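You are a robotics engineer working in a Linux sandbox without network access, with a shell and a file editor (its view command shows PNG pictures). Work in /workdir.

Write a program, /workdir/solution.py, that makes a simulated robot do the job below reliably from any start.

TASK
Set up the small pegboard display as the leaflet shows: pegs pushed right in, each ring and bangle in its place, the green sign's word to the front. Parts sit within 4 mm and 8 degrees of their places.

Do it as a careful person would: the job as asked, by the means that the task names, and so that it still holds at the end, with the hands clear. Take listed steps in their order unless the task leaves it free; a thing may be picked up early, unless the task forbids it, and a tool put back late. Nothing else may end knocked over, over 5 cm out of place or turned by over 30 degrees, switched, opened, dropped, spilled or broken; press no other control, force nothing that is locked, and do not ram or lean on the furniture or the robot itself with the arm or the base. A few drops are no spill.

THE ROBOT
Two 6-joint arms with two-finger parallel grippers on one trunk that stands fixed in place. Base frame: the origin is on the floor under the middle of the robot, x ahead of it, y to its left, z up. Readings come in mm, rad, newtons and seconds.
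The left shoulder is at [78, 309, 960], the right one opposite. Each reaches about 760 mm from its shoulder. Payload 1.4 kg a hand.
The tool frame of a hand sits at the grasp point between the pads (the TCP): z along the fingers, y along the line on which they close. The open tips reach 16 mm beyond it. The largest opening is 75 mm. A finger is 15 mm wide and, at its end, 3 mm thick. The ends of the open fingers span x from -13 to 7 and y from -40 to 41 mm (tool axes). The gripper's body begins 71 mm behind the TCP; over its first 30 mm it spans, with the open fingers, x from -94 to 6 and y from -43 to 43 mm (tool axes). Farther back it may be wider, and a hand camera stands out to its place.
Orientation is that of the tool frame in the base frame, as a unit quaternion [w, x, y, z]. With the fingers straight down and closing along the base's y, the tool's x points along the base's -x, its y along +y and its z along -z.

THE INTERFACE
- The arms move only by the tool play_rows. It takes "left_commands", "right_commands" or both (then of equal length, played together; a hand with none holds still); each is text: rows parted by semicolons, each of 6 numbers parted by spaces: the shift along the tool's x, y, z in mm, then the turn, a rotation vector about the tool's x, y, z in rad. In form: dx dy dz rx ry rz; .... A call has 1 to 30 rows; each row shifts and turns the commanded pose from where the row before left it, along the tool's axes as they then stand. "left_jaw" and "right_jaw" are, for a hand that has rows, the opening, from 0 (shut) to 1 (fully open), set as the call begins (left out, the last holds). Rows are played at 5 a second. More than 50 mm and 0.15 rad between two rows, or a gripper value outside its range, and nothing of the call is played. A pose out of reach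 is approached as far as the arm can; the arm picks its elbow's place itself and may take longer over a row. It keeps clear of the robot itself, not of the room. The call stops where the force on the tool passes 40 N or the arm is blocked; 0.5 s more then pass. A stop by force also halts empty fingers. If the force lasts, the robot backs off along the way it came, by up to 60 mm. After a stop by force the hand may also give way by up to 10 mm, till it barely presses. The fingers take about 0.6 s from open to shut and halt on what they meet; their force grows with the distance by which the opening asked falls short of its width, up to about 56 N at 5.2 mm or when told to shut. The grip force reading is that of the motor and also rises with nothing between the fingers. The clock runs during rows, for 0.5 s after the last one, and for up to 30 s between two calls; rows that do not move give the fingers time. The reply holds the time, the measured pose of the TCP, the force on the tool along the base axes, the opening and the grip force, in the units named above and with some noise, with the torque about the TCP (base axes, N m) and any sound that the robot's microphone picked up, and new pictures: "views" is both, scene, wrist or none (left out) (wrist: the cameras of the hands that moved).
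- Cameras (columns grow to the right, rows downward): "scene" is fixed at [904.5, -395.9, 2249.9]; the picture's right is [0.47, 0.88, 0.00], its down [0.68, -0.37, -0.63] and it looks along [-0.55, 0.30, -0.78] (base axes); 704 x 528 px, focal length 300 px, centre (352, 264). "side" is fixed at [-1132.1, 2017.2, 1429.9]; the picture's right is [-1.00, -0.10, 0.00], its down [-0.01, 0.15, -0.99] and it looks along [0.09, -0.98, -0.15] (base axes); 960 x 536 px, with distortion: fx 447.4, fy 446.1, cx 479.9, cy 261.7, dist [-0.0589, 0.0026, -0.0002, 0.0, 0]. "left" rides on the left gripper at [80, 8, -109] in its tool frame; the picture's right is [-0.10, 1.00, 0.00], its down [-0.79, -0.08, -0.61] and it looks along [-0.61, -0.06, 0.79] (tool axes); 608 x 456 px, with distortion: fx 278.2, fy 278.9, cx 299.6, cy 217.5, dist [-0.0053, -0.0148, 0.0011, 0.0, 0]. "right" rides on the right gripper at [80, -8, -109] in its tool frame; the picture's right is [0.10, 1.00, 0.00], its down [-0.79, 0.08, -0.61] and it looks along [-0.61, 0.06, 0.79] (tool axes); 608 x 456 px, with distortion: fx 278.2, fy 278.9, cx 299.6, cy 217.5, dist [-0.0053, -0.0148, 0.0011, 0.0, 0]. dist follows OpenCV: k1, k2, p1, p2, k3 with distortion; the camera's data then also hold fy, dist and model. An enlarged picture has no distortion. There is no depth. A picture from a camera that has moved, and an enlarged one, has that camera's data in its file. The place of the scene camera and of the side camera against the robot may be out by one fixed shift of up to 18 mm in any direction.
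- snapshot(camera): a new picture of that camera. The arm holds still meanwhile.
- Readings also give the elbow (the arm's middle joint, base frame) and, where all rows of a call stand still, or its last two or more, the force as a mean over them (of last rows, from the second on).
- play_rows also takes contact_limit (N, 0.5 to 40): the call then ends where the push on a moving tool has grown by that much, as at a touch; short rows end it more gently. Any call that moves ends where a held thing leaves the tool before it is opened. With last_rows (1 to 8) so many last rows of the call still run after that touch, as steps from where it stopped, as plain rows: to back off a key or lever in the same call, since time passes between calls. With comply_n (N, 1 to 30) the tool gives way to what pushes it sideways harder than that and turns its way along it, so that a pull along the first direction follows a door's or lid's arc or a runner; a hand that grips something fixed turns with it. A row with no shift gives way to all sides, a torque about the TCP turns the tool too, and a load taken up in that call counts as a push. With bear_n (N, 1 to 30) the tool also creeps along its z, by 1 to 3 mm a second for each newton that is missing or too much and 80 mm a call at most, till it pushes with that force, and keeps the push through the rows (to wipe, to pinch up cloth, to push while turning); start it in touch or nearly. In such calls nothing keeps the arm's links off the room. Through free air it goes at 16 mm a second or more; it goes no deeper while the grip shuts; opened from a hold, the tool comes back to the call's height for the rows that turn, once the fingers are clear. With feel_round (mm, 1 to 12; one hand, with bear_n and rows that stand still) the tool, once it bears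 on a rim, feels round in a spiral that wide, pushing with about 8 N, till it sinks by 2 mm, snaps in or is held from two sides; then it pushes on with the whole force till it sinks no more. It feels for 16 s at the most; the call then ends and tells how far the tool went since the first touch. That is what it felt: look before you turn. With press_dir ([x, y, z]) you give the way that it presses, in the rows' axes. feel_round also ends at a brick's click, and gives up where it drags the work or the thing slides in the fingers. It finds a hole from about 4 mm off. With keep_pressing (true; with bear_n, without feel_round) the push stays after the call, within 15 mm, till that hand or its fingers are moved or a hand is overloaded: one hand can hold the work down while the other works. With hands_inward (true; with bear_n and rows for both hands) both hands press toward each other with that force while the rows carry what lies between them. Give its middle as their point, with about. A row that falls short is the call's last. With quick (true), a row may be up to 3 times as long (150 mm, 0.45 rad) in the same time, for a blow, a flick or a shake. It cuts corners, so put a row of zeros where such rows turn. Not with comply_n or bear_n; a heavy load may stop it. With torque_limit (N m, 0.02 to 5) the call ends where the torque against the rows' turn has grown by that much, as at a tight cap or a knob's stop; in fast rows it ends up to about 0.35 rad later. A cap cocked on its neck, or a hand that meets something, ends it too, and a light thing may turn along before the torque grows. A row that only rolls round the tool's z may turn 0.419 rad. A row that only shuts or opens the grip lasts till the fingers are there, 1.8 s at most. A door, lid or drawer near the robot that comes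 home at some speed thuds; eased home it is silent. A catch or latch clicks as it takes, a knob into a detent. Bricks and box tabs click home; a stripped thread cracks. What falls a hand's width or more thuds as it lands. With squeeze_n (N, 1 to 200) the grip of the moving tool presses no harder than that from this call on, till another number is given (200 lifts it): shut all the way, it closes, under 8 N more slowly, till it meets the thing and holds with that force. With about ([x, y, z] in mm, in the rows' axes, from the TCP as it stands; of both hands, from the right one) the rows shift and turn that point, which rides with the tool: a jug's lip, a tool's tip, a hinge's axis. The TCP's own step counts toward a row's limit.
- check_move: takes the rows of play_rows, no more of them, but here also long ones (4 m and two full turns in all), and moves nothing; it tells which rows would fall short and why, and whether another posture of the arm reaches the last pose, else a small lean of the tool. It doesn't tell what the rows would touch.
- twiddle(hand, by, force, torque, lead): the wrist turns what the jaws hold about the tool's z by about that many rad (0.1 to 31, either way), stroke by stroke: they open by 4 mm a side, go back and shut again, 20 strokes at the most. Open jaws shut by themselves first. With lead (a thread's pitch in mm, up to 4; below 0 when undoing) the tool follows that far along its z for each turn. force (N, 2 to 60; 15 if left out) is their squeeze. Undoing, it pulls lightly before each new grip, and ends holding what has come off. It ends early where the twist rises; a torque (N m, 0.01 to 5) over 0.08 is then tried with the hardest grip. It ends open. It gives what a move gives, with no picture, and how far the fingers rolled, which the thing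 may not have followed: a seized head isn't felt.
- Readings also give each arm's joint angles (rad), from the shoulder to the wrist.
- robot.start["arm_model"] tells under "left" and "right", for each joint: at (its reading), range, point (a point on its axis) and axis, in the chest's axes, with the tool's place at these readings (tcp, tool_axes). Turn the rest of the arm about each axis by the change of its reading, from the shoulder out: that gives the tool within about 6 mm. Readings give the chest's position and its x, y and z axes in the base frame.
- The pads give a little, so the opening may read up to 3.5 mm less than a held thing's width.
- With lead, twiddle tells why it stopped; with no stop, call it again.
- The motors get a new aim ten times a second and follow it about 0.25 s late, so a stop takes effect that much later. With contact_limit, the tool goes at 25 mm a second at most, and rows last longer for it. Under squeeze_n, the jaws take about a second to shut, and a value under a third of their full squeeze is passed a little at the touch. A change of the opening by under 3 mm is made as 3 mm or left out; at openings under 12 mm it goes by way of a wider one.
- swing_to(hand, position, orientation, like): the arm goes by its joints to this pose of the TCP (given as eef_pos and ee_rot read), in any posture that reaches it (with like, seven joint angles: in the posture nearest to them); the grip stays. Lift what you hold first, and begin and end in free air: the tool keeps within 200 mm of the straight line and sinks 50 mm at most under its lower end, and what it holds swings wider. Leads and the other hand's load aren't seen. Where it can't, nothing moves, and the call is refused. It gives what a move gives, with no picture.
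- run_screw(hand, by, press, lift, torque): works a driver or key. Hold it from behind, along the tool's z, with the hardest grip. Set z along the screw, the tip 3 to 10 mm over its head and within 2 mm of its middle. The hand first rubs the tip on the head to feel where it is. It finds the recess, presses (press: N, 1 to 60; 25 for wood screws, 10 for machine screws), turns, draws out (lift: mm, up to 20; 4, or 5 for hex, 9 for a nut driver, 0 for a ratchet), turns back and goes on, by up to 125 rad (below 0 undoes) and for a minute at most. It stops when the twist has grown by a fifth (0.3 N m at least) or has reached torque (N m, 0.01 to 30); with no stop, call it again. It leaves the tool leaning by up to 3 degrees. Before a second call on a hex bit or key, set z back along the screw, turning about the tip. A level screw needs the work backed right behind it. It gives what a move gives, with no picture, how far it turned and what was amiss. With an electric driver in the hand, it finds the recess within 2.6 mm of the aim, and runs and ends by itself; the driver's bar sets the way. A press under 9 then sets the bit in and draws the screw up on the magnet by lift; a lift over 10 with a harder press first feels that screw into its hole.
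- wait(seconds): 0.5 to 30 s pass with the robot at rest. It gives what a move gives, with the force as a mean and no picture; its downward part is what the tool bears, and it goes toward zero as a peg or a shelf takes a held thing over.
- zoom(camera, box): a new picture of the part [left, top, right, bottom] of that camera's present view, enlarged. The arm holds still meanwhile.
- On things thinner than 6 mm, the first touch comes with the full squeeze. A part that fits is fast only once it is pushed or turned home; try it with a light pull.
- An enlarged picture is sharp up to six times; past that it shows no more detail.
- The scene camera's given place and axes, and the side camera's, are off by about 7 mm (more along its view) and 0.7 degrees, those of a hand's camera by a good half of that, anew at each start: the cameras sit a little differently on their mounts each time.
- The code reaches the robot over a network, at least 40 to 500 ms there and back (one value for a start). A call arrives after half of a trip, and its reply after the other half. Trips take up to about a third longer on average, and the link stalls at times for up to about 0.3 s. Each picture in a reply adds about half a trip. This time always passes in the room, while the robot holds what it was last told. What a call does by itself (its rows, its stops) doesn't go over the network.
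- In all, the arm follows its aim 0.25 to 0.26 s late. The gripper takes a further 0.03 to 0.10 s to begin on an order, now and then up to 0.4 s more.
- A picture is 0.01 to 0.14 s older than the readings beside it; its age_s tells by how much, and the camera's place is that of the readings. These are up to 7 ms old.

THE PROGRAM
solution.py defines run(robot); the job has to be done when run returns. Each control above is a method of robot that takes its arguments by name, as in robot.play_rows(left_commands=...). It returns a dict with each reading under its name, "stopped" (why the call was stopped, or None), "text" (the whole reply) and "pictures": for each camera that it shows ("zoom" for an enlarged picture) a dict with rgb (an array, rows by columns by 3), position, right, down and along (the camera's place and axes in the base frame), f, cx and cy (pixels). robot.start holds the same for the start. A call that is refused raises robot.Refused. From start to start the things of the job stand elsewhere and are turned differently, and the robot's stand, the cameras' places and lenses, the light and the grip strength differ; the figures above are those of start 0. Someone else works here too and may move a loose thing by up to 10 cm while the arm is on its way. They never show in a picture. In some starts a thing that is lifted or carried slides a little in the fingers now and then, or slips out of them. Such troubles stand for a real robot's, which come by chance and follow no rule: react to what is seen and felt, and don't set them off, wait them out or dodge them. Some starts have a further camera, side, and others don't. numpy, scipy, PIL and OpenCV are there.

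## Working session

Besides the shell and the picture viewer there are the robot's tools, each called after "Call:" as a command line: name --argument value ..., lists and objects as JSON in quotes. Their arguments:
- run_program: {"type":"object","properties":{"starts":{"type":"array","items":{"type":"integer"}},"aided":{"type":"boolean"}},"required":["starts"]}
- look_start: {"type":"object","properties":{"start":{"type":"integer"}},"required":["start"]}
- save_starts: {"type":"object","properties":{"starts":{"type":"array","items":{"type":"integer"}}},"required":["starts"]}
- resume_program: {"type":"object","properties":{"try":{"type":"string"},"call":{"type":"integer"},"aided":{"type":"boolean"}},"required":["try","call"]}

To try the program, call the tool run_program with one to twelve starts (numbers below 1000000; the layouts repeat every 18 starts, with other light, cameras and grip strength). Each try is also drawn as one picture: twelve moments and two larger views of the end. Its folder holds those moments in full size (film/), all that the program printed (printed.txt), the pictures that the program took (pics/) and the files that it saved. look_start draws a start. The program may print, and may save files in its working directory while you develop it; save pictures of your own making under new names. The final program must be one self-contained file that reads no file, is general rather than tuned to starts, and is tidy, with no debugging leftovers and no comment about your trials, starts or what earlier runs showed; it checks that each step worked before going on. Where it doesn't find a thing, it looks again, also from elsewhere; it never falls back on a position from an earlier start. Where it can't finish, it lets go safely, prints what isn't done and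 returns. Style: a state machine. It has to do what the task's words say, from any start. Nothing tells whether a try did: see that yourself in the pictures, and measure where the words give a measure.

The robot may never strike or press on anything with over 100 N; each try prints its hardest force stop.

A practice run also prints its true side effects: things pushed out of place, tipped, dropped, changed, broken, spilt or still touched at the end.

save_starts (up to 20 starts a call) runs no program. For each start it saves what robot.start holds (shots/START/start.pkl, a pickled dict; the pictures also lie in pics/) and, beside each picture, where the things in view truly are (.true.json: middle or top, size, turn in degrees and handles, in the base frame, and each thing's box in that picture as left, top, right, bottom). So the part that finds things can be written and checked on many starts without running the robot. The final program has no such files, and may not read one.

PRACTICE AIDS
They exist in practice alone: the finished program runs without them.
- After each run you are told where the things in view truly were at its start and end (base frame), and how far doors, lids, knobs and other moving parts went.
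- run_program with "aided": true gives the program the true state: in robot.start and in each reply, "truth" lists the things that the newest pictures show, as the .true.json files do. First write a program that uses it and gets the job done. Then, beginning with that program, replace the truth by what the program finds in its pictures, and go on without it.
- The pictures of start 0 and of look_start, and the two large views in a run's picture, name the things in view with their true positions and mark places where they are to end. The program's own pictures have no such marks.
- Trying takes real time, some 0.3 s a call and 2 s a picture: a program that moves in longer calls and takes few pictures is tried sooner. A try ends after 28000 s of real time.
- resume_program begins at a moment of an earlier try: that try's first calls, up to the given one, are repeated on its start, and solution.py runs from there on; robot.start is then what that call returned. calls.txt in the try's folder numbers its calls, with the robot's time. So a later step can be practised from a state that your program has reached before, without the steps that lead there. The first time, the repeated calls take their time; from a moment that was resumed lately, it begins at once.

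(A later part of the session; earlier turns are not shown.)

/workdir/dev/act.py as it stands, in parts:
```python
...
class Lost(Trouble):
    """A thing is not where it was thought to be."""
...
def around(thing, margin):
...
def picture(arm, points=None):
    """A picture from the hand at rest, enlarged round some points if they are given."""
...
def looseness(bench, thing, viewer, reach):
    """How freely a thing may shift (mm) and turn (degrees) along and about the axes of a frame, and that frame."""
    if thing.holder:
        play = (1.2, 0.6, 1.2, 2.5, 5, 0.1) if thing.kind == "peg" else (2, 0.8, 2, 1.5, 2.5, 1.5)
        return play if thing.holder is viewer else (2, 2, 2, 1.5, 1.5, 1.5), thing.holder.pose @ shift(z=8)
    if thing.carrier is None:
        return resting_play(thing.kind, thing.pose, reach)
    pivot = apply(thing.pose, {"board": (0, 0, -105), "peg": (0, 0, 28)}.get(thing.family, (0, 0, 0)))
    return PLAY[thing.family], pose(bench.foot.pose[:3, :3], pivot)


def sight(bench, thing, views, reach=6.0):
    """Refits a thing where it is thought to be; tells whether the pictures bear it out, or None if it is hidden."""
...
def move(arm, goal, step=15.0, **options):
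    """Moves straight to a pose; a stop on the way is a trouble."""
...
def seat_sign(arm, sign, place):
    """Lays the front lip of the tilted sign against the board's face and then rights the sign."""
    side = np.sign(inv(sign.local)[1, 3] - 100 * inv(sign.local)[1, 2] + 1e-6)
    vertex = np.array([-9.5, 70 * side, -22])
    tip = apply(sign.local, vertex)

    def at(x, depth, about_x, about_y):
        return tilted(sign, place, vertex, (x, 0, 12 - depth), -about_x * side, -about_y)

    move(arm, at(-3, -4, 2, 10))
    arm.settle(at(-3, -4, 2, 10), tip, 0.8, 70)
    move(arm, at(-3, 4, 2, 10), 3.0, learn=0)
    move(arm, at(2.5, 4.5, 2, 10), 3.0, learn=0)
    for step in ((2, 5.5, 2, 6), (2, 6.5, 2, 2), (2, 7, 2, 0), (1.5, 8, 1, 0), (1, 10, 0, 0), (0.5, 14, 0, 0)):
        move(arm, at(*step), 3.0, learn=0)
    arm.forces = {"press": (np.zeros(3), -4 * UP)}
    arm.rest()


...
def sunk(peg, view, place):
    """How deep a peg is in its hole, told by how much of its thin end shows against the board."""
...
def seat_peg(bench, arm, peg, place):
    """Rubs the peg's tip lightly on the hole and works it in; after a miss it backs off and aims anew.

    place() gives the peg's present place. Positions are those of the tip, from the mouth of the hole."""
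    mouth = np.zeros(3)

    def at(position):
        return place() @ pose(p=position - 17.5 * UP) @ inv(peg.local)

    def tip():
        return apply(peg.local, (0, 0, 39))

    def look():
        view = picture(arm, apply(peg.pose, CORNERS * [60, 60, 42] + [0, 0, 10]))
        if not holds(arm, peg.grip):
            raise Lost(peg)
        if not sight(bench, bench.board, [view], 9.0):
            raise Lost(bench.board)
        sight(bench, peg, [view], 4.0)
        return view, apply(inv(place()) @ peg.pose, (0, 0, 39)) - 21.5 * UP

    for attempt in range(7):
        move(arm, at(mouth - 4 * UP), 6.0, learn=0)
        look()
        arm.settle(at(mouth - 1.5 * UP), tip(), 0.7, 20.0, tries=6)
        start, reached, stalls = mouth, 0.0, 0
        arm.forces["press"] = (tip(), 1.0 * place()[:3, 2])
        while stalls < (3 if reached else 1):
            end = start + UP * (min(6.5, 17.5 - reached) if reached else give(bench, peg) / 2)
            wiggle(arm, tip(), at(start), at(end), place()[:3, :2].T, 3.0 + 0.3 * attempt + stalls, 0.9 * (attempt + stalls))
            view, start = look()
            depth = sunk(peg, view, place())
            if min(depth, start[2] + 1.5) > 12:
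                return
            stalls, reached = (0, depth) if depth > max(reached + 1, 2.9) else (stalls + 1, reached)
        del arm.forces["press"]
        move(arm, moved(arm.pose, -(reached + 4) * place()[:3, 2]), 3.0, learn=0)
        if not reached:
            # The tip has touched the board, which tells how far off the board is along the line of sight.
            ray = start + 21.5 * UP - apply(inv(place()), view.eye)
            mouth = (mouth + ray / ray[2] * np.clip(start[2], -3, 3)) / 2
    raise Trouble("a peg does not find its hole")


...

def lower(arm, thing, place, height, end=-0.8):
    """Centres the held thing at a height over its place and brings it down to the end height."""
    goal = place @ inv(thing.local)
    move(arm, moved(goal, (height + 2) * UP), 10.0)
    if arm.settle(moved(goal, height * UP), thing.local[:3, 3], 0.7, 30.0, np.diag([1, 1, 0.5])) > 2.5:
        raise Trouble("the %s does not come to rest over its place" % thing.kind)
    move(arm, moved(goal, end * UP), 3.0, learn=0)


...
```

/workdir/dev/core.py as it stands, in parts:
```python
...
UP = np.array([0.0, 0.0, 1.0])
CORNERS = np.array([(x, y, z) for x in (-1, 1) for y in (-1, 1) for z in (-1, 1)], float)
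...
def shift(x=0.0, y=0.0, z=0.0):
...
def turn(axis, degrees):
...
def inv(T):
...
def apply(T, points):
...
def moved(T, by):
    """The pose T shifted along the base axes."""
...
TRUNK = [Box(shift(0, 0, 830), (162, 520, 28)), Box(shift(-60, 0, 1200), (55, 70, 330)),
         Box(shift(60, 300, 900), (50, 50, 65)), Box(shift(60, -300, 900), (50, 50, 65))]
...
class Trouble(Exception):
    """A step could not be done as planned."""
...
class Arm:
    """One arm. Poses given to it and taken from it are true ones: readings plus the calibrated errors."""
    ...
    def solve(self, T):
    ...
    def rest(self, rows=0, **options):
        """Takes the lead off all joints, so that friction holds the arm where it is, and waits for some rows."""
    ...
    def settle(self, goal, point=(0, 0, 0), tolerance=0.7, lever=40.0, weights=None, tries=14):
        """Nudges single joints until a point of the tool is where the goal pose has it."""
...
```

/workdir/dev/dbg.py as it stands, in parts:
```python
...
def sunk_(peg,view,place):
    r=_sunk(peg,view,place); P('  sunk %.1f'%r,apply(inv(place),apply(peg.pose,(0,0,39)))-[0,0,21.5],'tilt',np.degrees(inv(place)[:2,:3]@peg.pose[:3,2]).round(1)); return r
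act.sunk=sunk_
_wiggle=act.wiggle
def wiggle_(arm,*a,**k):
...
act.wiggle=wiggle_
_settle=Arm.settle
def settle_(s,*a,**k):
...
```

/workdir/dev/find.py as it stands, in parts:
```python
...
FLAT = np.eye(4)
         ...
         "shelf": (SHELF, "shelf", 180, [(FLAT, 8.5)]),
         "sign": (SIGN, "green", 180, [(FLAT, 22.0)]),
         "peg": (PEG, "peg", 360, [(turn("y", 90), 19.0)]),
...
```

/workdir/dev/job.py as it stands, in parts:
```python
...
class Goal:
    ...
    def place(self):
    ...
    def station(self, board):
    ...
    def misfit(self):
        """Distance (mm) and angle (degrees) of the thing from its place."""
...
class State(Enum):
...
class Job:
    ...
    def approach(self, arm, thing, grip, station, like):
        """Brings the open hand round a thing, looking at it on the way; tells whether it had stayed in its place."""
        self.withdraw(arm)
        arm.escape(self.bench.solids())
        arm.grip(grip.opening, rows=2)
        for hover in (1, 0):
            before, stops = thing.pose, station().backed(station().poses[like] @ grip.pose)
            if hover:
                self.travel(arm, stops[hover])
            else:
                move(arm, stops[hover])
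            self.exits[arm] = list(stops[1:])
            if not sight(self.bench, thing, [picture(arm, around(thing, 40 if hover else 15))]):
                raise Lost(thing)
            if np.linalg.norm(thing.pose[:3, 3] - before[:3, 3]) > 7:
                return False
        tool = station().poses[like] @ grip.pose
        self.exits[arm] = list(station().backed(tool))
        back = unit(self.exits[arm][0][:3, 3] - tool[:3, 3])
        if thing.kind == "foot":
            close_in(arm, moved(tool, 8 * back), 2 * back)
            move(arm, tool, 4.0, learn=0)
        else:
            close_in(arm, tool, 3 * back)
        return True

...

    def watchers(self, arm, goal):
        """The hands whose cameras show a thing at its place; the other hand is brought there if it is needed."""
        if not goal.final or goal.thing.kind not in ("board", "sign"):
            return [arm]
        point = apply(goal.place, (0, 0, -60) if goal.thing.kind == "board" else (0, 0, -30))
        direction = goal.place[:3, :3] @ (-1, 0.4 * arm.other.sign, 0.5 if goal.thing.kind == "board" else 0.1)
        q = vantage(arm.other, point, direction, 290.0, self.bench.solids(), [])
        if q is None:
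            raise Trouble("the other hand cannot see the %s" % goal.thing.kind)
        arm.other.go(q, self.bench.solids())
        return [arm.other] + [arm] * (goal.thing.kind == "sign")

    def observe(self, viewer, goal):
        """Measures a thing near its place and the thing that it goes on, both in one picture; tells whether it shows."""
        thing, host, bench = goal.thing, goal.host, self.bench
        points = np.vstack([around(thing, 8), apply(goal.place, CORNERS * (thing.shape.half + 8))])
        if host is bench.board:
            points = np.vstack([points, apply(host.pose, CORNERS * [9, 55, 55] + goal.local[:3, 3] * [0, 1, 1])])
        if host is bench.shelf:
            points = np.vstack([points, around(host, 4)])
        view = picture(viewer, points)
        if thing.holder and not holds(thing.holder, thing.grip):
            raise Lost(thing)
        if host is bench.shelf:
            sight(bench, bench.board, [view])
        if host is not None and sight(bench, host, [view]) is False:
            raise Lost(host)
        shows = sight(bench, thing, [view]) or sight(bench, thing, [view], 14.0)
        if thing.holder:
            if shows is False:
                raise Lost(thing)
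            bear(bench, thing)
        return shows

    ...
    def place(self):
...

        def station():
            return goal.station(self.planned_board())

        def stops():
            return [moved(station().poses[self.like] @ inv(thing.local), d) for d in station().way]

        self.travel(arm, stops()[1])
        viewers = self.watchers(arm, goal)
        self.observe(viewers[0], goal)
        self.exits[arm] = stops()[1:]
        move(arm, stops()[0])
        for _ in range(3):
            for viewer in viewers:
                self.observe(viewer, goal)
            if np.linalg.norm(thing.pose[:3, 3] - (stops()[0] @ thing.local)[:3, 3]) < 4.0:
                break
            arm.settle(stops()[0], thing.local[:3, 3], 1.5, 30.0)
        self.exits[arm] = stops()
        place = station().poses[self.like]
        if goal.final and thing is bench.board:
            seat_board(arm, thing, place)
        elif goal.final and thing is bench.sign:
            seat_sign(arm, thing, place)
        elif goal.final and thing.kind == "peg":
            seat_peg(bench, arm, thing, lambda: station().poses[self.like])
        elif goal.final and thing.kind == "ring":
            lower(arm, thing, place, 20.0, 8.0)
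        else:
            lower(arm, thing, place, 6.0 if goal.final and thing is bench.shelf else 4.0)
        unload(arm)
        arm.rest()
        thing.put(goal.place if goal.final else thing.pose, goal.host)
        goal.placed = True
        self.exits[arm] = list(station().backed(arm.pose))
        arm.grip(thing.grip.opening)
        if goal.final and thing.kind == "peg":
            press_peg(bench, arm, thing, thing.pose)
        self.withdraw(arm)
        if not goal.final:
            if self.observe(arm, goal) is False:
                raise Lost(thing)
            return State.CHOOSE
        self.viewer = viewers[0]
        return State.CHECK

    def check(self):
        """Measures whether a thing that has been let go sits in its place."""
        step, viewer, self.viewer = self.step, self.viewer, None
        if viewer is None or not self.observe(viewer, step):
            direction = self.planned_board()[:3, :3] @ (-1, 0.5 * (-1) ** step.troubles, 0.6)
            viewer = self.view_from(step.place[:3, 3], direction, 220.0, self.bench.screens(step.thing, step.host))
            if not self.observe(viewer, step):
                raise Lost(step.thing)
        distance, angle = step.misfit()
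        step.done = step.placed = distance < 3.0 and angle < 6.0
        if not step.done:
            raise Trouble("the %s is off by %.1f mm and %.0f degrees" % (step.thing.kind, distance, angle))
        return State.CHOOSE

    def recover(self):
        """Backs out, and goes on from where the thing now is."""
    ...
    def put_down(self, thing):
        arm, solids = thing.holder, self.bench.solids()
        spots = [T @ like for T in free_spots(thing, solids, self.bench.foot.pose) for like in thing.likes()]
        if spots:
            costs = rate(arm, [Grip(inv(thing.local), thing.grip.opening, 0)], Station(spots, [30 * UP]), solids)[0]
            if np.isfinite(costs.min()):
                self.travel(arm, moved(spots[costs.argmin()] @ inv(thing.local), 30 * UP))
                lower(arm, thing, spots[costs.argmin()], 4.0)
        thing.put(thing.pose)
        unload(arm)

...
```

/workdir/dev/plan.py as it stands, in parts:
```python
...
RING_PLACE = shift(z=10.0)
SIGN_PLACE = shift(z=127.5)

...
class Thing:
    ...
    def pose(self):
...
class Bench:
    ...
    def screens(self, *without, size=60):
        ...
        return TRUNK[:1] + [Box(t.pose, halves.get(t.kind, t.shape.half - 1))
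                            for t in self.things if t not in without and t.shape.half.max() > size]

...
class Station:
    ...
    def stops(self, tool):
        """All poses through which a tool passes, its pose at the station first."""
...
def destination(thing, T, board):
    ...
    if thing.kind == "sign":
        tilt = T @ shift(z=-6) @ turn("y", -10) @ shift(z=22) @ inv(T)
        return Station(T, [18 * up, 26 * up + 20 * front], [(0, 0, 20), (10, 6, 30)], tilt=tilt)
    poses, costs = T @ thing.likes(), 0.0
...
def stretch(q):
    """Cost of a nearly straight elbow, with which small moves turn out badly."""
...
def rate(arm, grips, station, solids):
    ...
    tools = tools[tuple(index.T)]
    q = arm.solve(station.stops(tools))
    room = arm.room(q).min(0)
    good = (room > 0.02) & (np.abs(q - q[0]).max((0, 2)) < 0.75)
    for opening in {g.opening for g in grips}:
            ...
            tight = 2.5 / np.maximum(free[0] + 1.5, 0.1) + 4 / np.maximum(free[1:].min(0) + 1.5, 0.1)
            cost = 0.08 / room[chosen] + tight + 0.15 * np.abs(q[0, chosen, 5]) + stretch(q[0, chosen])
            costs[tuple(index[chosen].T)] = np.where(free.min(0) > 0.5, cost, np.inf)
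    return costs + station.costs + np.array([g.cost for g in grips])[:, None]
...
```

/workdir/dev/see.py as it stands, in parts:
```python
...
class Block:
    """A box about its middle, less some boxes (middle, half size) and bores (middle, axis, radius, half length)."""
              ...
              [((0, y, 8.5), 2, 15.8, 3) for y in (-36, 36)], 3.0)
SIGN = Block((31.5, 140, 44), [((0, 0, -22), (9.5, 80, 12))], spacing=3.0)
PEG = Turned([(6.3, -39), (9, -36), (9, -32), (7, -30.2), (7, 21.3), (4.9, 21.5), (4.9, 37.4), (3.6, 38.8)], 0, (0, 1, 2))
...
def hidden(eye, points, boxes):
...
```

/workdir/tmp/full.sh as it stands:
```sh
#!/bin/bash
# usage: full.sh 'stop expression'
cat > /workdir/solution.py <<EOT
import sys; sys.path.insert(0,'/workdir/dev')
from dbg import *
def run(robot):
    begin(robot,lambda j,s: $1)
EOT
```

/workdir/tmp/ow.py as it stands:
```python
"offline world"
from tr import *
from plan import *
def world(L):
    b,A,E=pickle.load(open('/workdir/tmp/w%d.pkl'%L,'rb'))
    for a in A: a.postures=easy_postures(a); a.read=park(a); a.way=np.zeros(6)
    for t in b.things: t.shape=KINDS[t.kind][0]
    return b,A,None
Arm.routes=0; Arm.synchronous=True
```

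```bash
cd /workdir; cat > tmp/ed.py <<'E'
def sub(f,*pairs):
    p='/workdir/dev/'+f; s=open(p).read()
    for a,b in zip(pairs[::2],pairs[1::2]):
        assert s.count(a)==1,(s.count(a),a)
        s=s.replace(a,b)
    open(p,'w').write(s)
def cut(f,a,b,new):
    p='/workdir/dev/'+f; s=open(p).read(); i=s.index(a); j=s.index(b,i+1) if b else len(s)
    open(p,'w').write(s[:i]+new+s[j:])
E
cd tmp; python - <<'E'
from ed import *
sub('see.py',"SIGN = Block((31.5, 140, 44), [((0, 0, -22), (9.5, 80, 12))], spacing=3.0)","SIGN = Block((31.5, 140, 44.6), [((0, 0, -22.3), (9.8, 80, 14))], spacing=3.0)")
sub('find.py','(SIGN, "green", 180, [(FLAT, 22.0)])','(SIGN, "green", 180, [(FLAT, 22.3)])')
sub('plan.py','SIGN_PLACE = shift(z=127.5)','SIGN_PLACE = shift(z=125.8)',
 '[18 * up, 26 * up + 20 * front]','[20 * up, 28 * up + 20 * front]',
 'tilt = T @ shift(z=-6) @ turn("y", -10)','tilt = T @ shift(z=-4) @ turn("y", -10)',
 '''                            for t in self.things if t not in without and t.shape.half.max() > size]''',
 '''                            for t in self.things if t not in without and t.shape.half.max() > size and t.family != "bangle"]''',
 '''    q = arm.solve(station.stops(tools))
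    room = arm.room(q).min(0)
''','''    stops = station.stops(tools)
    q = arm.solve(stops)
    room = arm.room(q).min(0)
    screens = TRUNK[:1] + [solid for solid in solids if type(solid) is Box and solid.half.max() > 115]
    blind = hidden((stops[1] @ arm.mount)[:, :3, 3], station.poses[index[:, 1], :3, 3] + [-15, 0, 8], screens)
''',
 '''+ stretch(q[0, chosen])
            costs[''','''+ stretch(q[0, chosen]) + blind[chosen]
            costs[''')
sub('act.py','''        play = (1.2, 0.6, 1.2, 2.5, 5, 0.1) if thing.kind == "peg" else (2, 0.8, 2, 1.5, 2.5, 1.5)
''','''        play = {"peg": (1.2, 0.6, 1.2, 2.5, 5, 0.1), "bangle": (2, 0.8, 2, 4, 2.5, 1.5)}.get(thing.family, (2, 0.8, 2, 1.5, 2.5, 1.5))
''',
'''    vertex = np.array([-9.5, 70 * side, -22])''','''    vertex = np.array([-9.8, 70 * side, -22.3])''',
'''(x, 0, 12 - depth), -about_x * side''','''(x, 0, 14 - depth), -about_x * side''',
'''    move(arm, at(-3, 4, 2, 10), 3.0, learn=0)
    move(arm, at(2.5, 4.5, 2, 10), 3.0, learn=0)
    for step in ((2, 5.5, 2, 6), (2, 6.5, 2, 2), (2, 7, 2, 0), (1.5, 8, 1, 0), (1, 10, 0, 0), (0.5, 14, 0, 0)):
        move(arm, at(*step), 3.0, learn=0)
    arm.forces = {"press": (np.zeros(3), -4 * UP)}
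    arm.rest()
''','''    move(arm, at(-3, 5, 2, 10), 3.0, learn=0)
    move(arm, at(2.5, 5.5, 2, 10), 3.0, learn=0)
    for step in ((2.5, 6.5, 2, 6), (2.5, 7.5, 2, 2), (2.5, 8, 2, 0), (2, 9, 1, 0), (1.5, 11, 0, 0), (0.8, 13, 0, 0)):
        move(arm, at(*step), 3.0, learn=0)
''',
'''def lower(arm, thing, place, height, end=-0.8):
    """Centres the held thing at a height over its place and brings it down to the end height."""
    goal = place @ inv(thing.local)
    move(arm, moved(goal, (height + 2) * UP), 10.0)
    if arm.settle(moved(goal, height * UP), thing.local[:3, 3], 0.7, 30.0, np.diag([1, 1, 0.5])) > 2.5:
        raise Trouble("the %s does not come to rest over its place" % thing.kind)
''','''def lower(arm, thing, place, heights=(4.0,), end=-0.8):
    """Centres the held thing at some heights over its place and brings it down to the end height."""
    goal = place @ inv(thing.local)
    for height in heights:
        move(arm, moved(goal, (height + 2) * UP), 6.0)
        if arm.settle(moved(goal, height * UP), thing.local[:3, 3], 0.7, 30.0, np.diag([1, 1, 0.5])) > 2.5:
            raise Trouble("the %s does not come to rest over its place" % thing.kind)
''',
'''    mouth = np.zeros(3)

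    def at(position):
        return place() @ pose(p=position - 17.5 * UP) @ inv(peg.local)

    def tip():
        return apply(peg.local, (0, 0, 39))
''','''    def at(position):
        return place() @ pose(p=position - 17.3 * UP) @ inv(peg.local)

    def tip():
        return apply(peg.local, (0, 0, 38.8))
''',
'''        return view, apply(inv(place()) @ peg.pose, (0, 0, 39)) - 21.5 * UP

    for attempt in range(7):
        move(arm, at(mouth - 4 * UP), 6.0, learn=0)
        look()
        arm.settle(at(mouth - 1.5 * UP), tip(), 0.7, 20.0, tries=6)
        start, reached, stalls = mouth, 0.0, 0
''','''        return view, apply(inv(place()) @ arm.pose, tip()) - 21.5 * UP

    # One camera tells the distance along its line of sight least well; a touch shows where the face seems to be.
    face, drift = -0.9, np.zeros(3)
    for attempt in range(7):
        move(arm, at(-5 * UP), 6.0, learn=0)
        ray = 21.5 * UP - apply(inv(place()), look()[0].eye)
        mouth = face * ray / ray[2]
        arm.settle(at(mouth - 1.5 * UP), tip(), 0.7, 20.0, tries=7)
        start, reached, stalls = mouth - drift, 0.0, 0
''',
'''3.0 + 0.3 * attempt + stalls''','''3.3 + 0.3 * attempt + stalls''',
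'''            # The tip has touched the board, which tells how far off the board is along the line of sight.
            ray = start + 21.5 * UP - apply(inv(place()), view.eye)
            mouth = (mouth + ray / ray[2] * np.clip(start[2], -3, 3)) / 2
''','''            face = (face + np.clip(start[2], -2.5, 1.5)) / 2
            drift = np.clip(0.5 * drift + 0.3 * (start - mouth), -2, 2) * [1, 1, 0]
''')
sub('job.py','''        for hover in (1, 0):
            before, stops''','''        seen = thing is self.missing
        for hover in (1, 0):
            before, stops''',
'''            if not sight(self.bench, thing, [picture(arm, around(thing, 40 if hover else 15))]):
                raise Lost(thing)
''','''            shows = sight(self.bench, thing, [picture(arm, around(thing, 40 if hover else 15))])
            seen = seen or shows
            if shows is False or not (hover or seen):
                raise Lost(thing)
''',
'''    def watchers(self, arm, goal):
        """The hands whose cameras show a thing at its place; the other hand is brought there if it is needed."""
        if not goal.final or goal.thing.kind not in ("board", "sign"):
            return [arm]''','''    def watcher(self, arm, goal):
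        """The hand whose camera shows a thing at its place; the other hand is brought there if it is needed."""
        if not goal.final or goal.thing.kind not in ("board", "sign"):
            return arm''',
'''        return [arm.other] + [arm] * (goal.thing.kind == "sign")''','''        return arm.other''',
'''            points = np.vstack([points, apply(host.pose, CORNERS * [9, 55, 55] + goal.local[:3, 3] * [0, 1, 1])])''',
'''            span = [9, 135, 90] if thing is bench.sign else [9, 55, 55]
            points = np.vstack([points, apply(host.pose, CORNERS * span + goal.local[:3, 3] * [0, 1, 1])])''',
'''        viewers = self.watchers(arm, goal)
        self.observe(viewers[0], goal)''','''        viewer = self.watcher(arm, goal)
        self.observe(viewer, goal)''',
'''            for viewer in viewers:
                self.observe(viewer, goal)
''','''            self.observe(viewer, goal)
''',
'''            seat_sign(arm, thing, place)
''','''            seat_sign(arm, thing, place)
            self.centre_sign(arm, viewer, goal)
''',
'''lower(arm, thing, place, 20.0, 8.0)''','''lower(arm, thing, place, (20.0, 7.0), 2.0)''',
'''lower(arm, thing, place, 6.0 if goal.final and thing is bench.shelf else 4.0)''','''lower(arm, thing, place, [6.0 if goal.final and thing is bench.shelf else 4.0])''',
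'''lower(arm, thing, spots[costs.argmin()], 4.0)''','''lower(arm, thing, spots[costs.argmin()])''',
'''        self.viewer = viewers[0]
        return State.CHECK
''','''        self.viewer = viewer
        return State.CHECK

    def centre_sign(self, arm, viewer, goal):
        """Slides the sign along the board's edge to the middle and presses it down."""
        sign = goal.thing
        for _ in range(3):
            self.observe(viewer, goal)
            off = (inv(goal.place) @ sign.pose)[:3, 3]
            if off[2] > 7:
                raise Trouble("the sign does not straddle the board")
            if abs(off[1]) < 1.0:
                break
            axes = goal.place[:3, :3].T
            arm.settle(moved(goal.place @ inv(sign.local), UP), sign.local[:3, 3], 0.7, 40.0, axes * [[0.3], [1], [0.3]], 6)
        arm.forces = {"press": (sign.local[:3, 3], -3 * UP)}
        arm.rest()
''',
'''distance < 3.0 and angle < 6.0''','''distance < 3.0 and angle < (7.0 if step.thing.shape.bore else 6.0) if isinstance(step.thing.shape, Turned) else distance < 3.0 and angle < 6.0''')
sub('job.py','''        distance, angle = step.misfit()
        step.done = step.placed = distance < 3.0 and angle < (7.0 if step.thing.shape.bore else 6.0) if isinstance(step.thing.shape, Turned) else distance < 3.0 and angle < 6.0
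''','''        distance, angle = step.misfit()
        step.done = step.placed = distance < 3.0 and angle < 6.8
''')
sub('dbg.py',"apply(peg.pose,(0,0,39)))-[0,0,21.5],'tilt'","apply(peg.pose,(0,0,38.8)))-[0,0,21.5],'tilt'")
cut('dbg.py','_wiggle=act.wiggle','_settle=Arm.settle','')
E
cd ..
bash tmp/full.sh 'j.step is not None and j.step.troubles>=4'; export OMP_NUM_THREADS=1 OPENBLAS_NUM_THREADS=1; cd tmp; cat dry.py; timeout 300 python dry.py 11 2>&1 | tail -5
```

```text
"dry run: ideal fake robot, perfect perception"
from ow import *
import job,act,core,traceback
from job import *
def send(s,commands,**o):
    COUNT[0]+=1
    commands=np.clip(commands,LOW+.004,HIGH-.004)
    s.rows(commands); q=commands[-1]; before=s.read
    r=q-s.bias-s.effort(q)/STIFFNESS; d=r-s.read; s.read=s.read+np.sign(d)*np.maximum(np.abs(d)-BAND,0)
    s.way=np.clip(s.way+(s.read-before)/.003,-1,1)
    if 'jaw' in o: s.gap=o['jaw']
    return True
COUNT=[0,0]
Arm.send=send
def pic(arm,points=None): COUNT[1]+=1
for m in(job,act): m.picture=pic; m.sight=lambda *a,**k:True
def holds(arm,grip): arm.gap=grip.width; return True
job.holds=act.holds=holds
act.entered=lambda *a:True
class J(Job):
    def __init__(s,L):
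        s.bench,s.arms,_=world(L); s.steps=leaflet(s.bench)
        s.step = s.goal = s.like = s.meeting = s.viewer = s.trouble = s.missing = None
        s.course, s.aside, s.prepared, s.slides = None, None, False, 0
        s.exits={a:[] for a in s.arms}; s.log=[]
        for a in s.arms: a.read=a.to_read(parked(a)); a.command=forward(a.stand,a.read)
    def enter(s,state):
        t=time.time()
        try: n=getattr(s,state.name.lower())()
        except Trouble as e:
            s.log.append('TROUBLE %s %s: %s @%s'%(state.name,s.step.thing.kind,e,[f.name for f in traceback.extract_tb(e.__traceback__)][1:])); pickle.dump((s.__dict__,state),open('dry%d.pkl'%L,'wb'))
            th=s.step.thing
            if s.aside is not None or state in(State.PREPARE,State.SLIDE): return None
            for a in s.arms: unload(a); s.exits[a]=[]; a.read=a.to_read(parked(a)); a.command=forward(a.stand,a.read)
            th.put(s.step.place,s.step.host); s.step.done=True; return State.CHOOSE
        th=s.step.thing if s.step else None
        if state is State.PICK and th.holder: s.log.append('| %s%s:%s%d'%('~' if s.aside is not None else '',th.kind,th.holder.name[0],GRIPS[th.family].index(th.grip)))
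        if state is State.HAND_OVER: s.log.append('>')
        if state is State.SLIDE: s.log.append('slide%s'%spot_of(s.bench.foot.pose).round().tolist())
        if state is State.PLACE and not s.goal.final: s.log.append('rest%s'%th.pose[:2,3].round().astype(int).tolist())
        if time.time()-t>8: s.log.append('(%s %.0fs)'%(state.name,time.time()-t))
        if len(s.log)>150: return None
        return n
for L in map(int,sys.argv[1:]):
    t0=time.time(); COUNT[:]=0,0; j=J(L)
    try: j.run(State.PREPARE)
    except Exception: traceback.print_exc()
    print('L%d'%L,' '.join(j.log).replace('TROUBLE','\n   TROUBLE'),COUNT,'%.0fs'%(time.time()-t0),flush=True)
  File "/workdir/dev/act.py", line 253, in seat_peg
    ray = 21.5 * UP - apply(inv(place()), look()[0].eye)
                                          ^^^^^^^^^^^^^
AttributeError: 'NoneType' object has no attribute 'eye'
L11 (PREPARE 13s) slide[477.0, -6.0, 12.0] | board:l2 | peg:r2 > [80, 20] 22s
```

```bash
cd /workdir/tmp; sed -i 's/^act.entered=lambda \*a:True/job.seat_peg=lambda bench,arm,peg,place: move(arm,place()@shift(z=-3)@inv(peg.local))/' dry.py; export OMP_NUM_THREADS=1 OPENBLAS_NUM_THREADS=1; (timeout 500 python dry.py 8 13 2>&1 | tail -5) & timeout 500 python dry.py 14 17 2>&1 | tail -5; wait; sed -i '1a import os; os.environ["OMP_NUM_THREADS"]=os.environ["OPENBLAS_NUM_THREADS"]="1"' ../dev/dbg.py; head -3 ../dev/dbg.py
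```

```text
L14 (PREPARE 17s) slide[523.0, 102.0, 16.0] | ~cone:l10 rest[314, 394] | board:l2 | peg:l2 > | peg:r3 > | peg:l3 > | peg:l3 > | peg:l2 > | peg:l2 > | shelf:l6 > | ring:r3 | cone:l3 | ring:r3 rest[356, -152] | ring:l3 | cone:l0 | orange:r7 | teal:r7 | pink:l2 | purple:l4 | sign:l3 [467, 141] 65s
L17 | ~shelf:l2 rest[426, 198] | ~sign:l3 rest[370, 72] slide[556.0, -1.0, 32.0] | ~cone:r9 rest[594, -390] | board:l2 | peg:r2 > | peg:r2 > | peg:r4 > | peg:r5 > | peg:r3 > | peg:r2 > | shelf:l6 > | ring:r4 | cone:r2 | ring:r5 | cone:r6 rest[440, 156] | cone:l1 | orange:r6 | teal:r1 | pink:r1 | purple:r0 | sign:l4 [507, 153] 77s
L8 (PREPARE 10s) slide[501.0, 75.0, 8.0] (PREPARE 10s) | ~cone:r9 rest[244, 184] (PREPARE 10s) | ~cone:r8 rest[552, -110] (PREPARE 9s) slide[515.0, 76.0, 12.0] | board:l2 | peg:l3 > | peg:l3 > | peg:r4 > | peg:l4 > | peg:l2 > | peg:l4 > | shelf:l6 > | ring:r3 | cone:l2 | ring:r3 | cone:r1 
   TROUBLE PLACE cone: no free way for the right arm @['place', 'travel', 'go', 'route'] | orange:r6 | teal:r6 | pink:l3 | purple:r5 | sign:l2 rest[635, 240] | sign:l4 [491, 147] 104s
L13 (PREPARE 10s) slide[523.0, 87.0, 16.0] | ~cone:l10 rest[314, 408] | board:l2 | peg:l2 > | peg:l2 > | peg:l3 > | peg:l3 > | peg:l2 > | peg:l2 > | shelf:l10 > | ring:r4 | cone:r7 rest[384, 240] | cone:l2 | ring:r5 rest[412, -82] | ring:l3 | cone:l0 | orange:r7 | teal:r7 | pink:l3 | purple:r0 | sign:l3 [488, 147] 72s
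"development only: logs, marks and resumes"
import os; os.environ["OMP_NUM_THREADS"]=os.environ["OPENBLAS_NUM_THREADS"]="1"
import sys,os,time,pickle,traceback,json,glob; sys.path.insert(0,'/workdir/tmp')
```

Call:
run_program --starts '[44,45,47,49,50,51,53,54]' --aided true

```text
start 44: the program ran to its end; ended at 2245 s after 1467 calls; force stops 0; side effects: none; picture: runs/060_start44/film.png
truly, at the start (base frame, mm): display foot middle [494.0, 85.0, 757.0], turned -93.0 degrees; small pegboard middle [355.0, 362.0, 866.0], turned -4.0 degrees; display peg middle [305.0, 160.0, 759.0], turned -72.0 degrees; display peg middle [317.0, 124.0, 759.0], turned -72.0 degrees; display peg middle [329.0, 90.0, 759.0], turned -72.0 degrees; display peg middle [340.0, 55.0, 759.0], turned -72.0 degrees; display peg middle [351.0, 21.0, 759.0], turned -72.0 degrees; display peg middle [363.0, -13.0, 759.0], turned -72.0 degrees; ring shelf middle [312.0, 242.0, 748.0], turned -12.0 degrees; ring cone middle [610.0, 55.0, 764.0], turned -52.0 degrees; wide band ring middle [570.0, -138.0, 744.0], turned -96.0 degrees; ring cone middle [594.0, -12.0, 764.0], turned -1.0 degrees; wide band ring middle [482.0, -111.0, 744.0], turned 74.0 degrees; resin bangle middle [360.0, -230.0, 748.0], turned -83.0 degrees; resin bangle middle [264.0, -113.0, 748.0], turned -82.0 degrees; resin bangle middle [243.0, -214.0, 748.0], turned -97.0 degrees
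truly, at the end (base frame, mm): display foot middle [504.0, 97.0, 757.0], turned -75.0 degrees; small pegboard middle [511.0, 99.0, 864.0], turned -75.0 degrees; display peg middle [504.0, 4.0, 945.0], turned -80.0 degrees; display peg middle [503.0, 3.0, 854.0], turned 108.0 degrees; display peg middle [480.0, 90.0, 945.0], turned -74.0 degrees; display peg middle [481.0, 92.0, 810.0], turned 119.0 degrees; display peg middle [457.0, 178.0, 809.0], turned -77.0 degrees; display peg middle [454.0, 176.0, 944.0], turned 108.0 degrees; ring shelf middle [466.0, 135.0, 818.0], turned 105.0 degrees; ring cone middle [456.0, 168.0, 846.0], turned 38.0 degrees; wide band ring middle [475.0, 98.0, 856.0], turned 164.0 degrees; ring cone middle [475.0, 98.0, 846.0], turned -87.0 degrees; wide band ring middle [456.0, 168.0, 856.0], turned -75.0 degrees; resin bangle middle [505.0, 2.0, 830.0], turned -82.0 degrees; resin bangle middle [455.0, 176.0, 920.0], turned -76.0 degrees; resin bangle middle [477.0, 90.0, 920.0], turned -76.0 degrees
pick: the left arm was held up
check: the peg is off by 4.9 mm and 3 degrees
check: the peg is off by 4.5 mm and 3 degrees
place: no free way for the left arm
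place: the ring does not come to rest over its place
check: the orange is off by 3.7 mm and 5 degrees
check: the orange is off by 3.1 mm and 4 degrees
check: the pink is off by 4.3 mm and 2 degrees

start 45: the program ran to its end; ended at 1627 s after 992 calls; force stops 0; side effects: show bangle purple is still touched; picture: runs/060_start45/film.png
truly, at the start (base frame, mm): display foot middle [536.0, -17.0, 757.0], turned -95.0 degrees; small pegboard middle [534.0, 299.0, 865.0], turned 5.0 degrees; display peg middle [328.0, 57.0, 759.0], turned -102.0 degrees; display peg middle [320.0, 20.0, 759.0], turned -102.0 degrees; display peg middle [312.0, -15.0, 759.0], turned -102.0 degrees; display peg middle [304.0, -50.0, 759.0], turned -102.0 degrees; display peg middle [297.0, -86.0, 759.0], turned -102.0 degrees; display peg middle [289.0, -121.0, 759.0], turned -102.0 degrees; ring shelf middle [344.0, 153.0, 748.0], turned -24.0 degrees; ring cone middle [404.0, -136.0, 764.0], turned 142.0 degrees; wide band ring middle [622.0, -236.0, 744.0], turned -66.0 degrees; ring cone middle [648.0, -124.0, 764.0], turned 108.0 degrees; wide band ring middle [494.0, -295.0, 744.0], turned -83.0 degrees; resin bangle middle [403.0, -330.0, 748.0], turned -89.0 degrees; resin bangle middle [296.0, -217.0, 748.0], turned 108.0 degrees; resin bangle middle [298.0, -339.0, 748.0], turned -94.0 degrees
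truly, at the end (base frame, mm): display foot middle [513.0, -24.0, 757.0], turned -77.0 degrees; small pegboard middle [520.0, -24.0, 864.0], turned -77.0 degrees; display peg middle [470.0, 57.0, 809.0], turned 105.0 degrees; display peg middle [469.0, 57.0, 945.0], turned 102.0 degrees; display peg middle [489.0, -31.0, 945.0], turned 103.0 degrees; display peg middle [490.0, -30.0, 809.0], turned 105.0 degrees; display peg middle [509.0, -118.0, 855.0], turned 98.0 degrees; display peg middle [509.0, -118.0, 945.0], turned 103.0 degrees; ring shelf middle [475.0, 13.0, 817.0], turned 103.0 degrees; ring cone middle [465.0, 47.0, 846.0], turned 167.0 degrees; wide band ring middle [480.0, -24.0, 856.0], turned -177.0 degrees; ring cone middle [481.0, -24.0, 846.0], turned -46.0 degrees; wide band ring middle [464.0, 48.0, 856.0], turned -40.0 degrees; resin bangle middle [457.0, -132.0, 836.0], turned -77.0 degrees; resin bangle middle [467.0, 56.0, 920.0], turned 99.0 degrees; resin bangle middle [487.0, -31.0, 920.0], turned -84.0 degrees
place: the board is not where it was
search: the foot is not where it was
search: the foot is not where it was
search: the foot is not where it was

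start 47: the program ran to its end; ended at 588 s after 325 calls; force stops 0; side effects: show peg is still touched; picture: runs/060_start47/film.png
truly, at the start (base frame, mm): display foot middle [450.0, 3.0, 757.0], turned -82.0 degrees; small pegboard middle [411.0, 299.0, 865.0], turned -1.0 degrees; display peg middle [274.0, 115.0, 759.0], turned -80.0 degrees; display peg middle [281.0, 77.0, 759.0], turned -80.0 degrees; display peg middle [287.0, 42.0, 759.0], turned -80.0 degrees; display peg middle [293.0, 6.0, 759.0], turned -80.0 degrees; display peg middle [299.0, -29.0, 759.0], turned -80.0 degrees; display peg middle [305.0, -65.0, 759.0], turned -80.0 degrees; ring shelf middle [329.0, 209.0, 748.0], turned 176.0 degrees; ring cone middle [557.0, -225.0, 764.0], turned -105.0 degrees; wide band ring middle [506.0, -228.0, 744.0], turned -66.0 degrees; ring cone middle [440.0, -259.0, 764.0], turned -94.0 degrees; wide band ring middle [421.0, -189.0, 744.0], turned -80.0 degrees; resin bangle middle [321.0, -277.0, 748.0], turned -101.0 degrees; resin bangle middle [210.0, -152.0, 748.0], turned -103.0 degrees; resin bangle middle [209.0, -289.0, 748.0], turned -86.0 degrees
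truly, at the end (base frame, mm): display foot middle [472.0, 13.0, 757.0], turned -74.0 degrees; small pegboard middle [480.0, 16.0, 864.0], turned -74.0 degrees; display peg middle [274.0, 114.0, 759.0], turned -80.0 degrees; display peg middle [425.0, 95.0, 810.0], turned 103.0 degrees; display peg middle [423.0, -9.0, 825.0], turned 98.0 degrees; display peg middle [293.0, 5.0, 759.0], turned -80.0 degrees; display peg middle [299.0, -30.0, 759.0], turned -80.0 degrees; display peg middle [305.0, -66.0, 759.0], turned -80.0 degrees; ring shelf middle [329.0, 209.0, 748.0], turned 176.0 degrees; ring cone middle [557.0, -225.0, 764.0], turned -105.0 degrees; ring cone middle [440.0, -259.0, 764.0], turned -94.0 degrees; wide band ring middle [421.0, -189.0, 744.0], turned -80.0 degrees; resin bangle middle [321.0, -277.0, 748.0], turned -101.0 degrees; resin bangle middle [210.0, -152.0, 748.0], turned -103.0 degrees; resin bangle middle [209.0, -289.0, 748.0], turned -86.0 degrees; resin bangle middle [313.0, -164.0, 748.0], turned -87.0 degrees
check: the peg is off by 3.7 mm and 2 degrees
place: the board is not where it was
search: the foot is not where it was
search: the foot is not where it was

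start 49: the program ran to its end; ended at 324 s after 175 calls; force stops 0; side effects: none; picture: runs/060_start49/film.png
truly, at the start (base frame, mm): display foot middle [545.0, 76.0, 757.0], turned -91.0 degrees; small pegboard middle [481.0, 362.0, 865.0], turned 0.0 degrees; display peg middle [341.0, 158.0, 759.0], turned -88.0 degrees; display peg middle [342.0, 120.0, 759.0], turned -88.0 degrees; display peg middle [343.0, 84.0, 759.0], turned -88.0 degrees; display peg middle [344.0, 48.0, 759.0], turned -88.0 degrees; display peg middle [345.0, 12.0, 759.0], turned -88.0 degrees; display peg middle [347.0, -24.0, 759.0], turned -88.0 degrees; ring shelf middle [388.0, 247.0, 748.0], turned 15.0 degrees; ring cone middle [648.0, 47.0, 764.0], turned -37.0 degrees; wide band ring middle [639.0, -96.0, 744.0], turned -88.0 degrees; ring cone middle [642.0, -184.0, 764.0], turned -177.0 degrees; wide band ring middle [639.0, -243.0, 744.0], turned -92.0 degrees; resin bangle middle [466.0, -233.0, 748.0], turned -92.0 degrees; resin bangle middle [348.0, -148.0, 748.0], turned -90.0 degrees; resin bangle middle [344.0, -248.0, 748.0], turned -87.0 degrees
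truly, at the end (base frame, mm): display foot middle [513.0, 84.0, 757.0], turned -74.0 degrees; small pegboard middle [521.0, 86.0, 864.0], turned -74.0 degrees; display peg middle [341.0, 158.0, 759.0], turned -88.0 degrees; display peg middle [342.0, 120.0, 759.0], turned -88.0 degrees; display peg middle [343.0, 84.0, 759.0], turned -88.0 degrees; display peg middle [344.0, 48.0, 759.0], turned -88.0 degrees; display peg middle [345.0, 12.0, 759.0], turned -88.0 degrees; display peg middle [347.0, -24.0, 759.0], turned -88.0 degrees; ring shelf middle [388.0, 247.0, 748.0], turned 15.0 degrees; ring cone middle [353.0, 396.0, 764.0], turned 20.0 degrees; ring cone middle [642.0, -184.0, 764.0], turned -177.0 degrees; wide band ring middle [639.0, -243.0, 744.0], turned -92.0 degrees; resin bangle middle [466.0, -233.0, 748.0], turned -92.0 degrees; resin bangle middle [348.0, -148.0, 748.0], turned -90.0 degrees; resin bangle middle [344.0, -248.0, 748.0], turned -87.0 degrees; resin bangle middle [477.0, -131.0, 748.0], turned -84.0 degrees
place: the left arm was held up on its way
check: the foot is not where it was
search: the foot is not where it was
search: the foot is not where it was
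search: the foot is not where it was

start 50: the program ran to its end; ended at 1942 s after 1239 calls; force stops 0; side effects: show bangle purple is still touched; picture: runs/060_start50/film.png
truly, at the start (base frame, mm): display foot middle [527.0, 126.0, 757.0], turned -93.0 degrees; small pegboard middle [483.0, 414.0, 865.0], turned -18.0 degrees; display peg middle [345.0, 200.0, 759.0], turned -98.0 degrees; display peg middle [340.0, 162.0, 759.0], turned -98.0 degrees; display peg middle [335.0, 126.0, 759.0], turned -98.0 degrees; display peg middle [329.0, 91.0, 759.0], turned -98.0 degrees; display peg middle [324.0, 55.0, 759.0], turned -98.0 degrees; display peg middle [319.0, 20.0, 759.0], turned -98.0 degrees; ring shelf middle [318.0, 287.0, 748.0], turned 3.0 degrees; ring cone middle [406.0, 16.0, 764.0], turned -32.0 degrees; wide band ring middle [502.0, -98.0, 744.0], turned 166.0 degrees; ring cone middle [661.0, 150.0, 764.0], turned -120.0 degrees; wide band ring middle [595.0, -137.0, 744.0], turned -63.0 degrees; resin bangle middle [415.0, -190.0, 748.0], turned -90.0 degrees; resin bangle middle [312.0, -89.0, 748.0], turned -77.0 degrees; resin bangle middle [295.0, -198.0, 748.0], turned 105.0 degrees
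truly, at the end (base frame, mm): display foot middle [526.0, 125.0, 757.0], turned -72.0 degrees; small pegboard middle [533.0, 127.0, 864.0], turned -72.0 degrees; display peg middle [475.0, 202.0, 945.0], turned -73.0 degrees; display peg middle [530.0, 32.0, 855.0], turned -75.0 degrees; display peg middle [502.0, 117.0, 945.0], turned 108.0 degrees; display peg middle [504.0, 117.0, 809.0], turned 110.0 degrees; display peg middle [477.0, 203.0, 809.0], turned -73.0 degrees; display peg middle [529.0, 32.0, 945.0], turned 107.0 degrees; ring shelf middle [486.0, 158.0, 817.0], turned -73.0 degrees; ring cone middle [474.0, 191.0, 846.0], turned -32.0 degrees; wide band ring middle [473.0, 191.0, 856.0], turned -162.0 degrees; ring cone middle [494.0, 123.0, 847.0], turned -88.0 degrees; wide band ring middle [491.0, 121.0, 857.0], turned 61.0 degrees; resin bangle middle [478.0, 13.0, 838.0], turned -72.0 degrees; resin bangle middle [473.0, 203.0, 920.0], turned -75.0 degrees; resin bangle middle [501.0, 118.0, 920.0], turned -71.0 degrees
check: the orange is off by 3.1 mm and 2 degrees
check: the orange is off by 3.3 mm and 2 degrees
check: the pink is off by 4.1 mm and 2 degrees
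place: the board is not where it was
search: the foot is not where it was
search: the foot is not where it was
search: the foot is not where it was

start 51: the program ran to its end; ended at 1540 s after 1028 calls; force stops 0; side effects: none; picture: runs/060_start51/film.png
truly, at the start (base frame, mm): display foot middle [552.0, -13.0, 757.0], turned -86.0 degrees; small pegboard middle [453.0, 301.0, 865.0], turned 5.0 degrees; display peg middle [335.0, 97.0, 759.0], turned -106.0 degrees; display peg middle [325.0, 60.0, 759.0], turned -106.0 degrees; display peg middle [315.0, 25.0, 759.0], turned -106.0 degrees; display peg middle [305.0, -10.0, 759.0], turned -106.0 degrees; display peg middle [296.0, -44.0, 759.0], turned -106.0 degrees; display peg middle [286.0, -79.0, 759.0], turned -106.0 degrees; ring shelf middle [273.0, 216.0, 748.0], turned -5.0 degrees; ring cone middle [514.0, -235.0, 764.0], turned -78.0 degrees; wide band ring middle [456.0, -198.0, 744.0], turned -88.0 degrees; ring cone middle [429.0, 93.0, 764.0], turned -33.0 degrees; wide band ring middle [519.0, -312.0, 744.0], turned -146.0 degrees; resin bangle middle [369.0, -281.0, 748.0], turned -77.0 degrees; resin bangle middle [246.0, -168.0, 748.0], turned -85.0 degrees; resin bangle middle [248.0, -290.0, 748.0], turned -86.0 degrees
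truly, at the end (base frame, mm): display foot middle [540.0, 24.0, 757.0], turned -80.0 degrees; small pegboard middle [547.0, 25.0, 864.0], turned -80.0 degrees; display peg middle [516.0, 20.0, 945.0], turned -84.0 degrees; display peg middle [533.0, -69.0, 855.0], turned 105.0 degrees; display peg middle [500.0, 109.0, 945.0], turned -83.0 degrees; display peg middle [517.0, 20.0, 809.0], turned 84.0 degrees; display peg middle [501.0, 109.0, 809.0], turned -85.0 degrees; display peg middle [532.0, -69.0, 945.0], turned 100.0 degrees; ring shelf middle [503.0, 64.0, 817.0], turned -80.0 degrees; ring cone middle [509.0, 28.0, 846.0], turned 159.0 degrees; ring cone middle [494.0, 100.0, 846.0], turned -51.0 degrees; wide band ring middle [509.0, 27.0, 856.0], turned 108.0 degrees; resin bangle middle [531.0, -71.0, 830.0], turned -76.0 degrees; resin bangle middle [498.0, 109.0, 920.0], turned -93.0 degrees; resin bangle middle [515.0, 20.0, 920.0], turned -94.0 degrees; resin bangle middle [528.0, -70.0, 920.0], turned -77.0 degrees
pick: no hand can take the sign
pick: no hand can take the sign
pick: no hand can take the sign
pick: no hand can take the sign

start 53: the program ran to its end; ended at 859 s after 500 calls; force stops 0; side effects: none; picture: runs/060_start53/film.png
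truly, at the start (base frame, mm): display foot middle [674.0, -109.0, 757.0], turned -72.0 degrees; small pegboard middle [643.0, 223.0, 865.0], turned -9.0 degrees; display peg middle [445.0, -5.0, 759.0], turned -105.0 degrees; display peg middle [436.0, -42.0, 759.0], turned -105.0 degrees; display peg middle [427.0, -77.0, 759.0], turned -105.0 degrees; display peg middle [418.0, -112.0, 759.0], turned -105.0 degrees; display peg middle [408.0, -147.0, 759.0], turned -105.0 degrees; display peg middle [399.0, -181.0, 759.0], turned -105.0 degrees; ring shelf middle [424.0, 141.0, 748.0], turned 9.0 degrees; ring cone middle [513.0, -133.0, 764.0], turned -80.0 degrees; wide band ring middle [654.0, -309.0, 744.0], turned -120.0 degrees; ring cone middle [744.0, -327.0, 764.0], turned 175.0 degrees; wide band ring middle [699.0, -384.0, 744.0], turned -150.0 degrees; resin bangle middle [522.0, -394.0, 748.0], turned -97.0 degrees; resin bangle middle [411.0, -271.0, 748.0], turned -71.0 degrees; resin bangle middle [402.0, -394.0, 748.0], turned -87.0 degrees
truly, at the end (base frame, mm): display foot middle [551.0, 10.0, 757.0], turned -57.0 degrees; small pegboard middle [556.0, 14.0, 864.0], turned -57.0 degrees; display peg middle [444.0, -7.0, 759.0], turned -105.0 degrees; display peg middle [580.0, -78.0, 855.0], turned 114.0 degrees; display peg middle [425.0, -79.0, 759.0], turned -105.0 degrees; display peg middle [531.0, -2.0, 810.0], turned 122.0 degrees; display peg middle [481.0, 73.0, 810.0], turned -67.0 degrees; display peg middle [398.0, -183.0, 759.0], turned -105.0 degrees; ring shelf middle [423.0, 205.0, 748.0], turned 1.0 degrees; ring cone middle [513.0, -133.0, 764.0], turned -80.0 degrees; wide band ring middle [654.0, -309.0, 744.0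], turned -120.0 degrees; ring cone middle [399.0, 135.0, 764.0], turned -80.0 degrees; wide band ring middle [699.0, -384.0, 744.0], turned -150.0 degrees; resin bangle middle [522.0, -394.0, 748.0], turned -97.0 degrees; resin bangle middle [411.0, -271.0, 748.0], turned -71.0 degrees; resin bangle middle [402.0, -394.0, 748.0], turned -87.0 degrees
pick: no hand can take the peg
pick: no hand can take the peg
pick: no hand can take the peg
pick: no hand can take the peg

start 54: the program ran to its end; ended at 1815 s after 1179 calls; force stops 0; side effects: show bangle purple is still touched; picture: runs/060_start54/film.png
truly, at the start (base frame, mm): display foot middle [670.0, -21.0, 757.0], turned -86.0 degrees; small pegboard middle [653.0, 291.0, 865.0], turned -4.0 degrees; display peg middle [397.0, 30.0, 759.0], turned -82.0 degrees; display peg middle [403.0, -7.0, 759.0], turned -82.0 degrees; display peg middle [408.0, -43.0, 759.0], turned -82.0 degrees; display peg middle [413.0, -79.0, 759.0], turned -82.0 degrees; display peg middle [418.0, -114.0, 759.0], turned -82.0 degrees; display peg middle [423.0, -150.0, 759.0], turned -82.0 degrees; ring shelf middle [494.0, 96.0, 748.0], turned -1.0 degrees; ring cone middle [677.0, -271.0, 764.0], turned 8.0 degrees; wide band ring middle [546.0, -162.0, 744.0], turned -110.0 degrees; ring cone middle [530.0, -71.0, 764.0], turned 106.0 degrees; resin bangle middle [495.0, -332.0, 748.0], turned -93.0 degrees; resin bangle middle [410.0, -230.0, 748.0], turned -90.0 degrees; resin bangle middle [391.0, -342.0, 748.0], turned -113.0 degrees; resin bangle middle [503.0, -236.0, 748.0], turned -87.0 degrees
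truly, at the end (base frame, mm): display foot middle [556.0, -1.0, 757.0], turned -62.0 degrees; small pegboard middle [563.0, 2.0, 864.0], turned -62.0 degrees; display peg middle [493.0, 66.0, 945.0], turned 120.0 degrees; display peg middle [576.0, -92.0, 855.0], turned 112.0 degrees; display peg middle [534.0, -13.0, 945.0], turned -48.0 degrees; display peg middle [536.0, -13.0, 809.0], turned 117.0 degrees; display peg middle [494.0, 67.0, 809.0], turned 117.0 degrees; display peg middle [576.0, -92.0, 945.0], turned -60.0 degrees; ring shelf middle [510.0, 26.0, 817.0], turned 118.0 degrees; ring cone middle [524.0, -8.0, 846.0], turned -98.0 degrees; ring cone middle [491.0, 56.0, 846.0], turned -104.0 degrees; wide band ring middle [522.0, -8.0, 856.0], turned 150.0 degrees; resin bangle middle [531.0, -116.0, 833.0], turned -159.0 degrees; resin bangle middle [493.0, 64.0, 920.0], turned -63.0 degrees; resin bangle middle [533.0, -15.0, 920.0], turned -55.0 degrees; resin bangle middle [575.0, -92.0, 920.0], turned -62.0 degrees
pick: the peg is not where it was
place: the ring does not come to rest over its place
place: the ring does not come to rest over its place
check: the teal is off by 4.2 mm and 7 degrees
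check: the purple is off by 3.2 mm and 7 degrees
place: the board is not where it was
search: the foot is not where it was
search: the foot is not where it was
```

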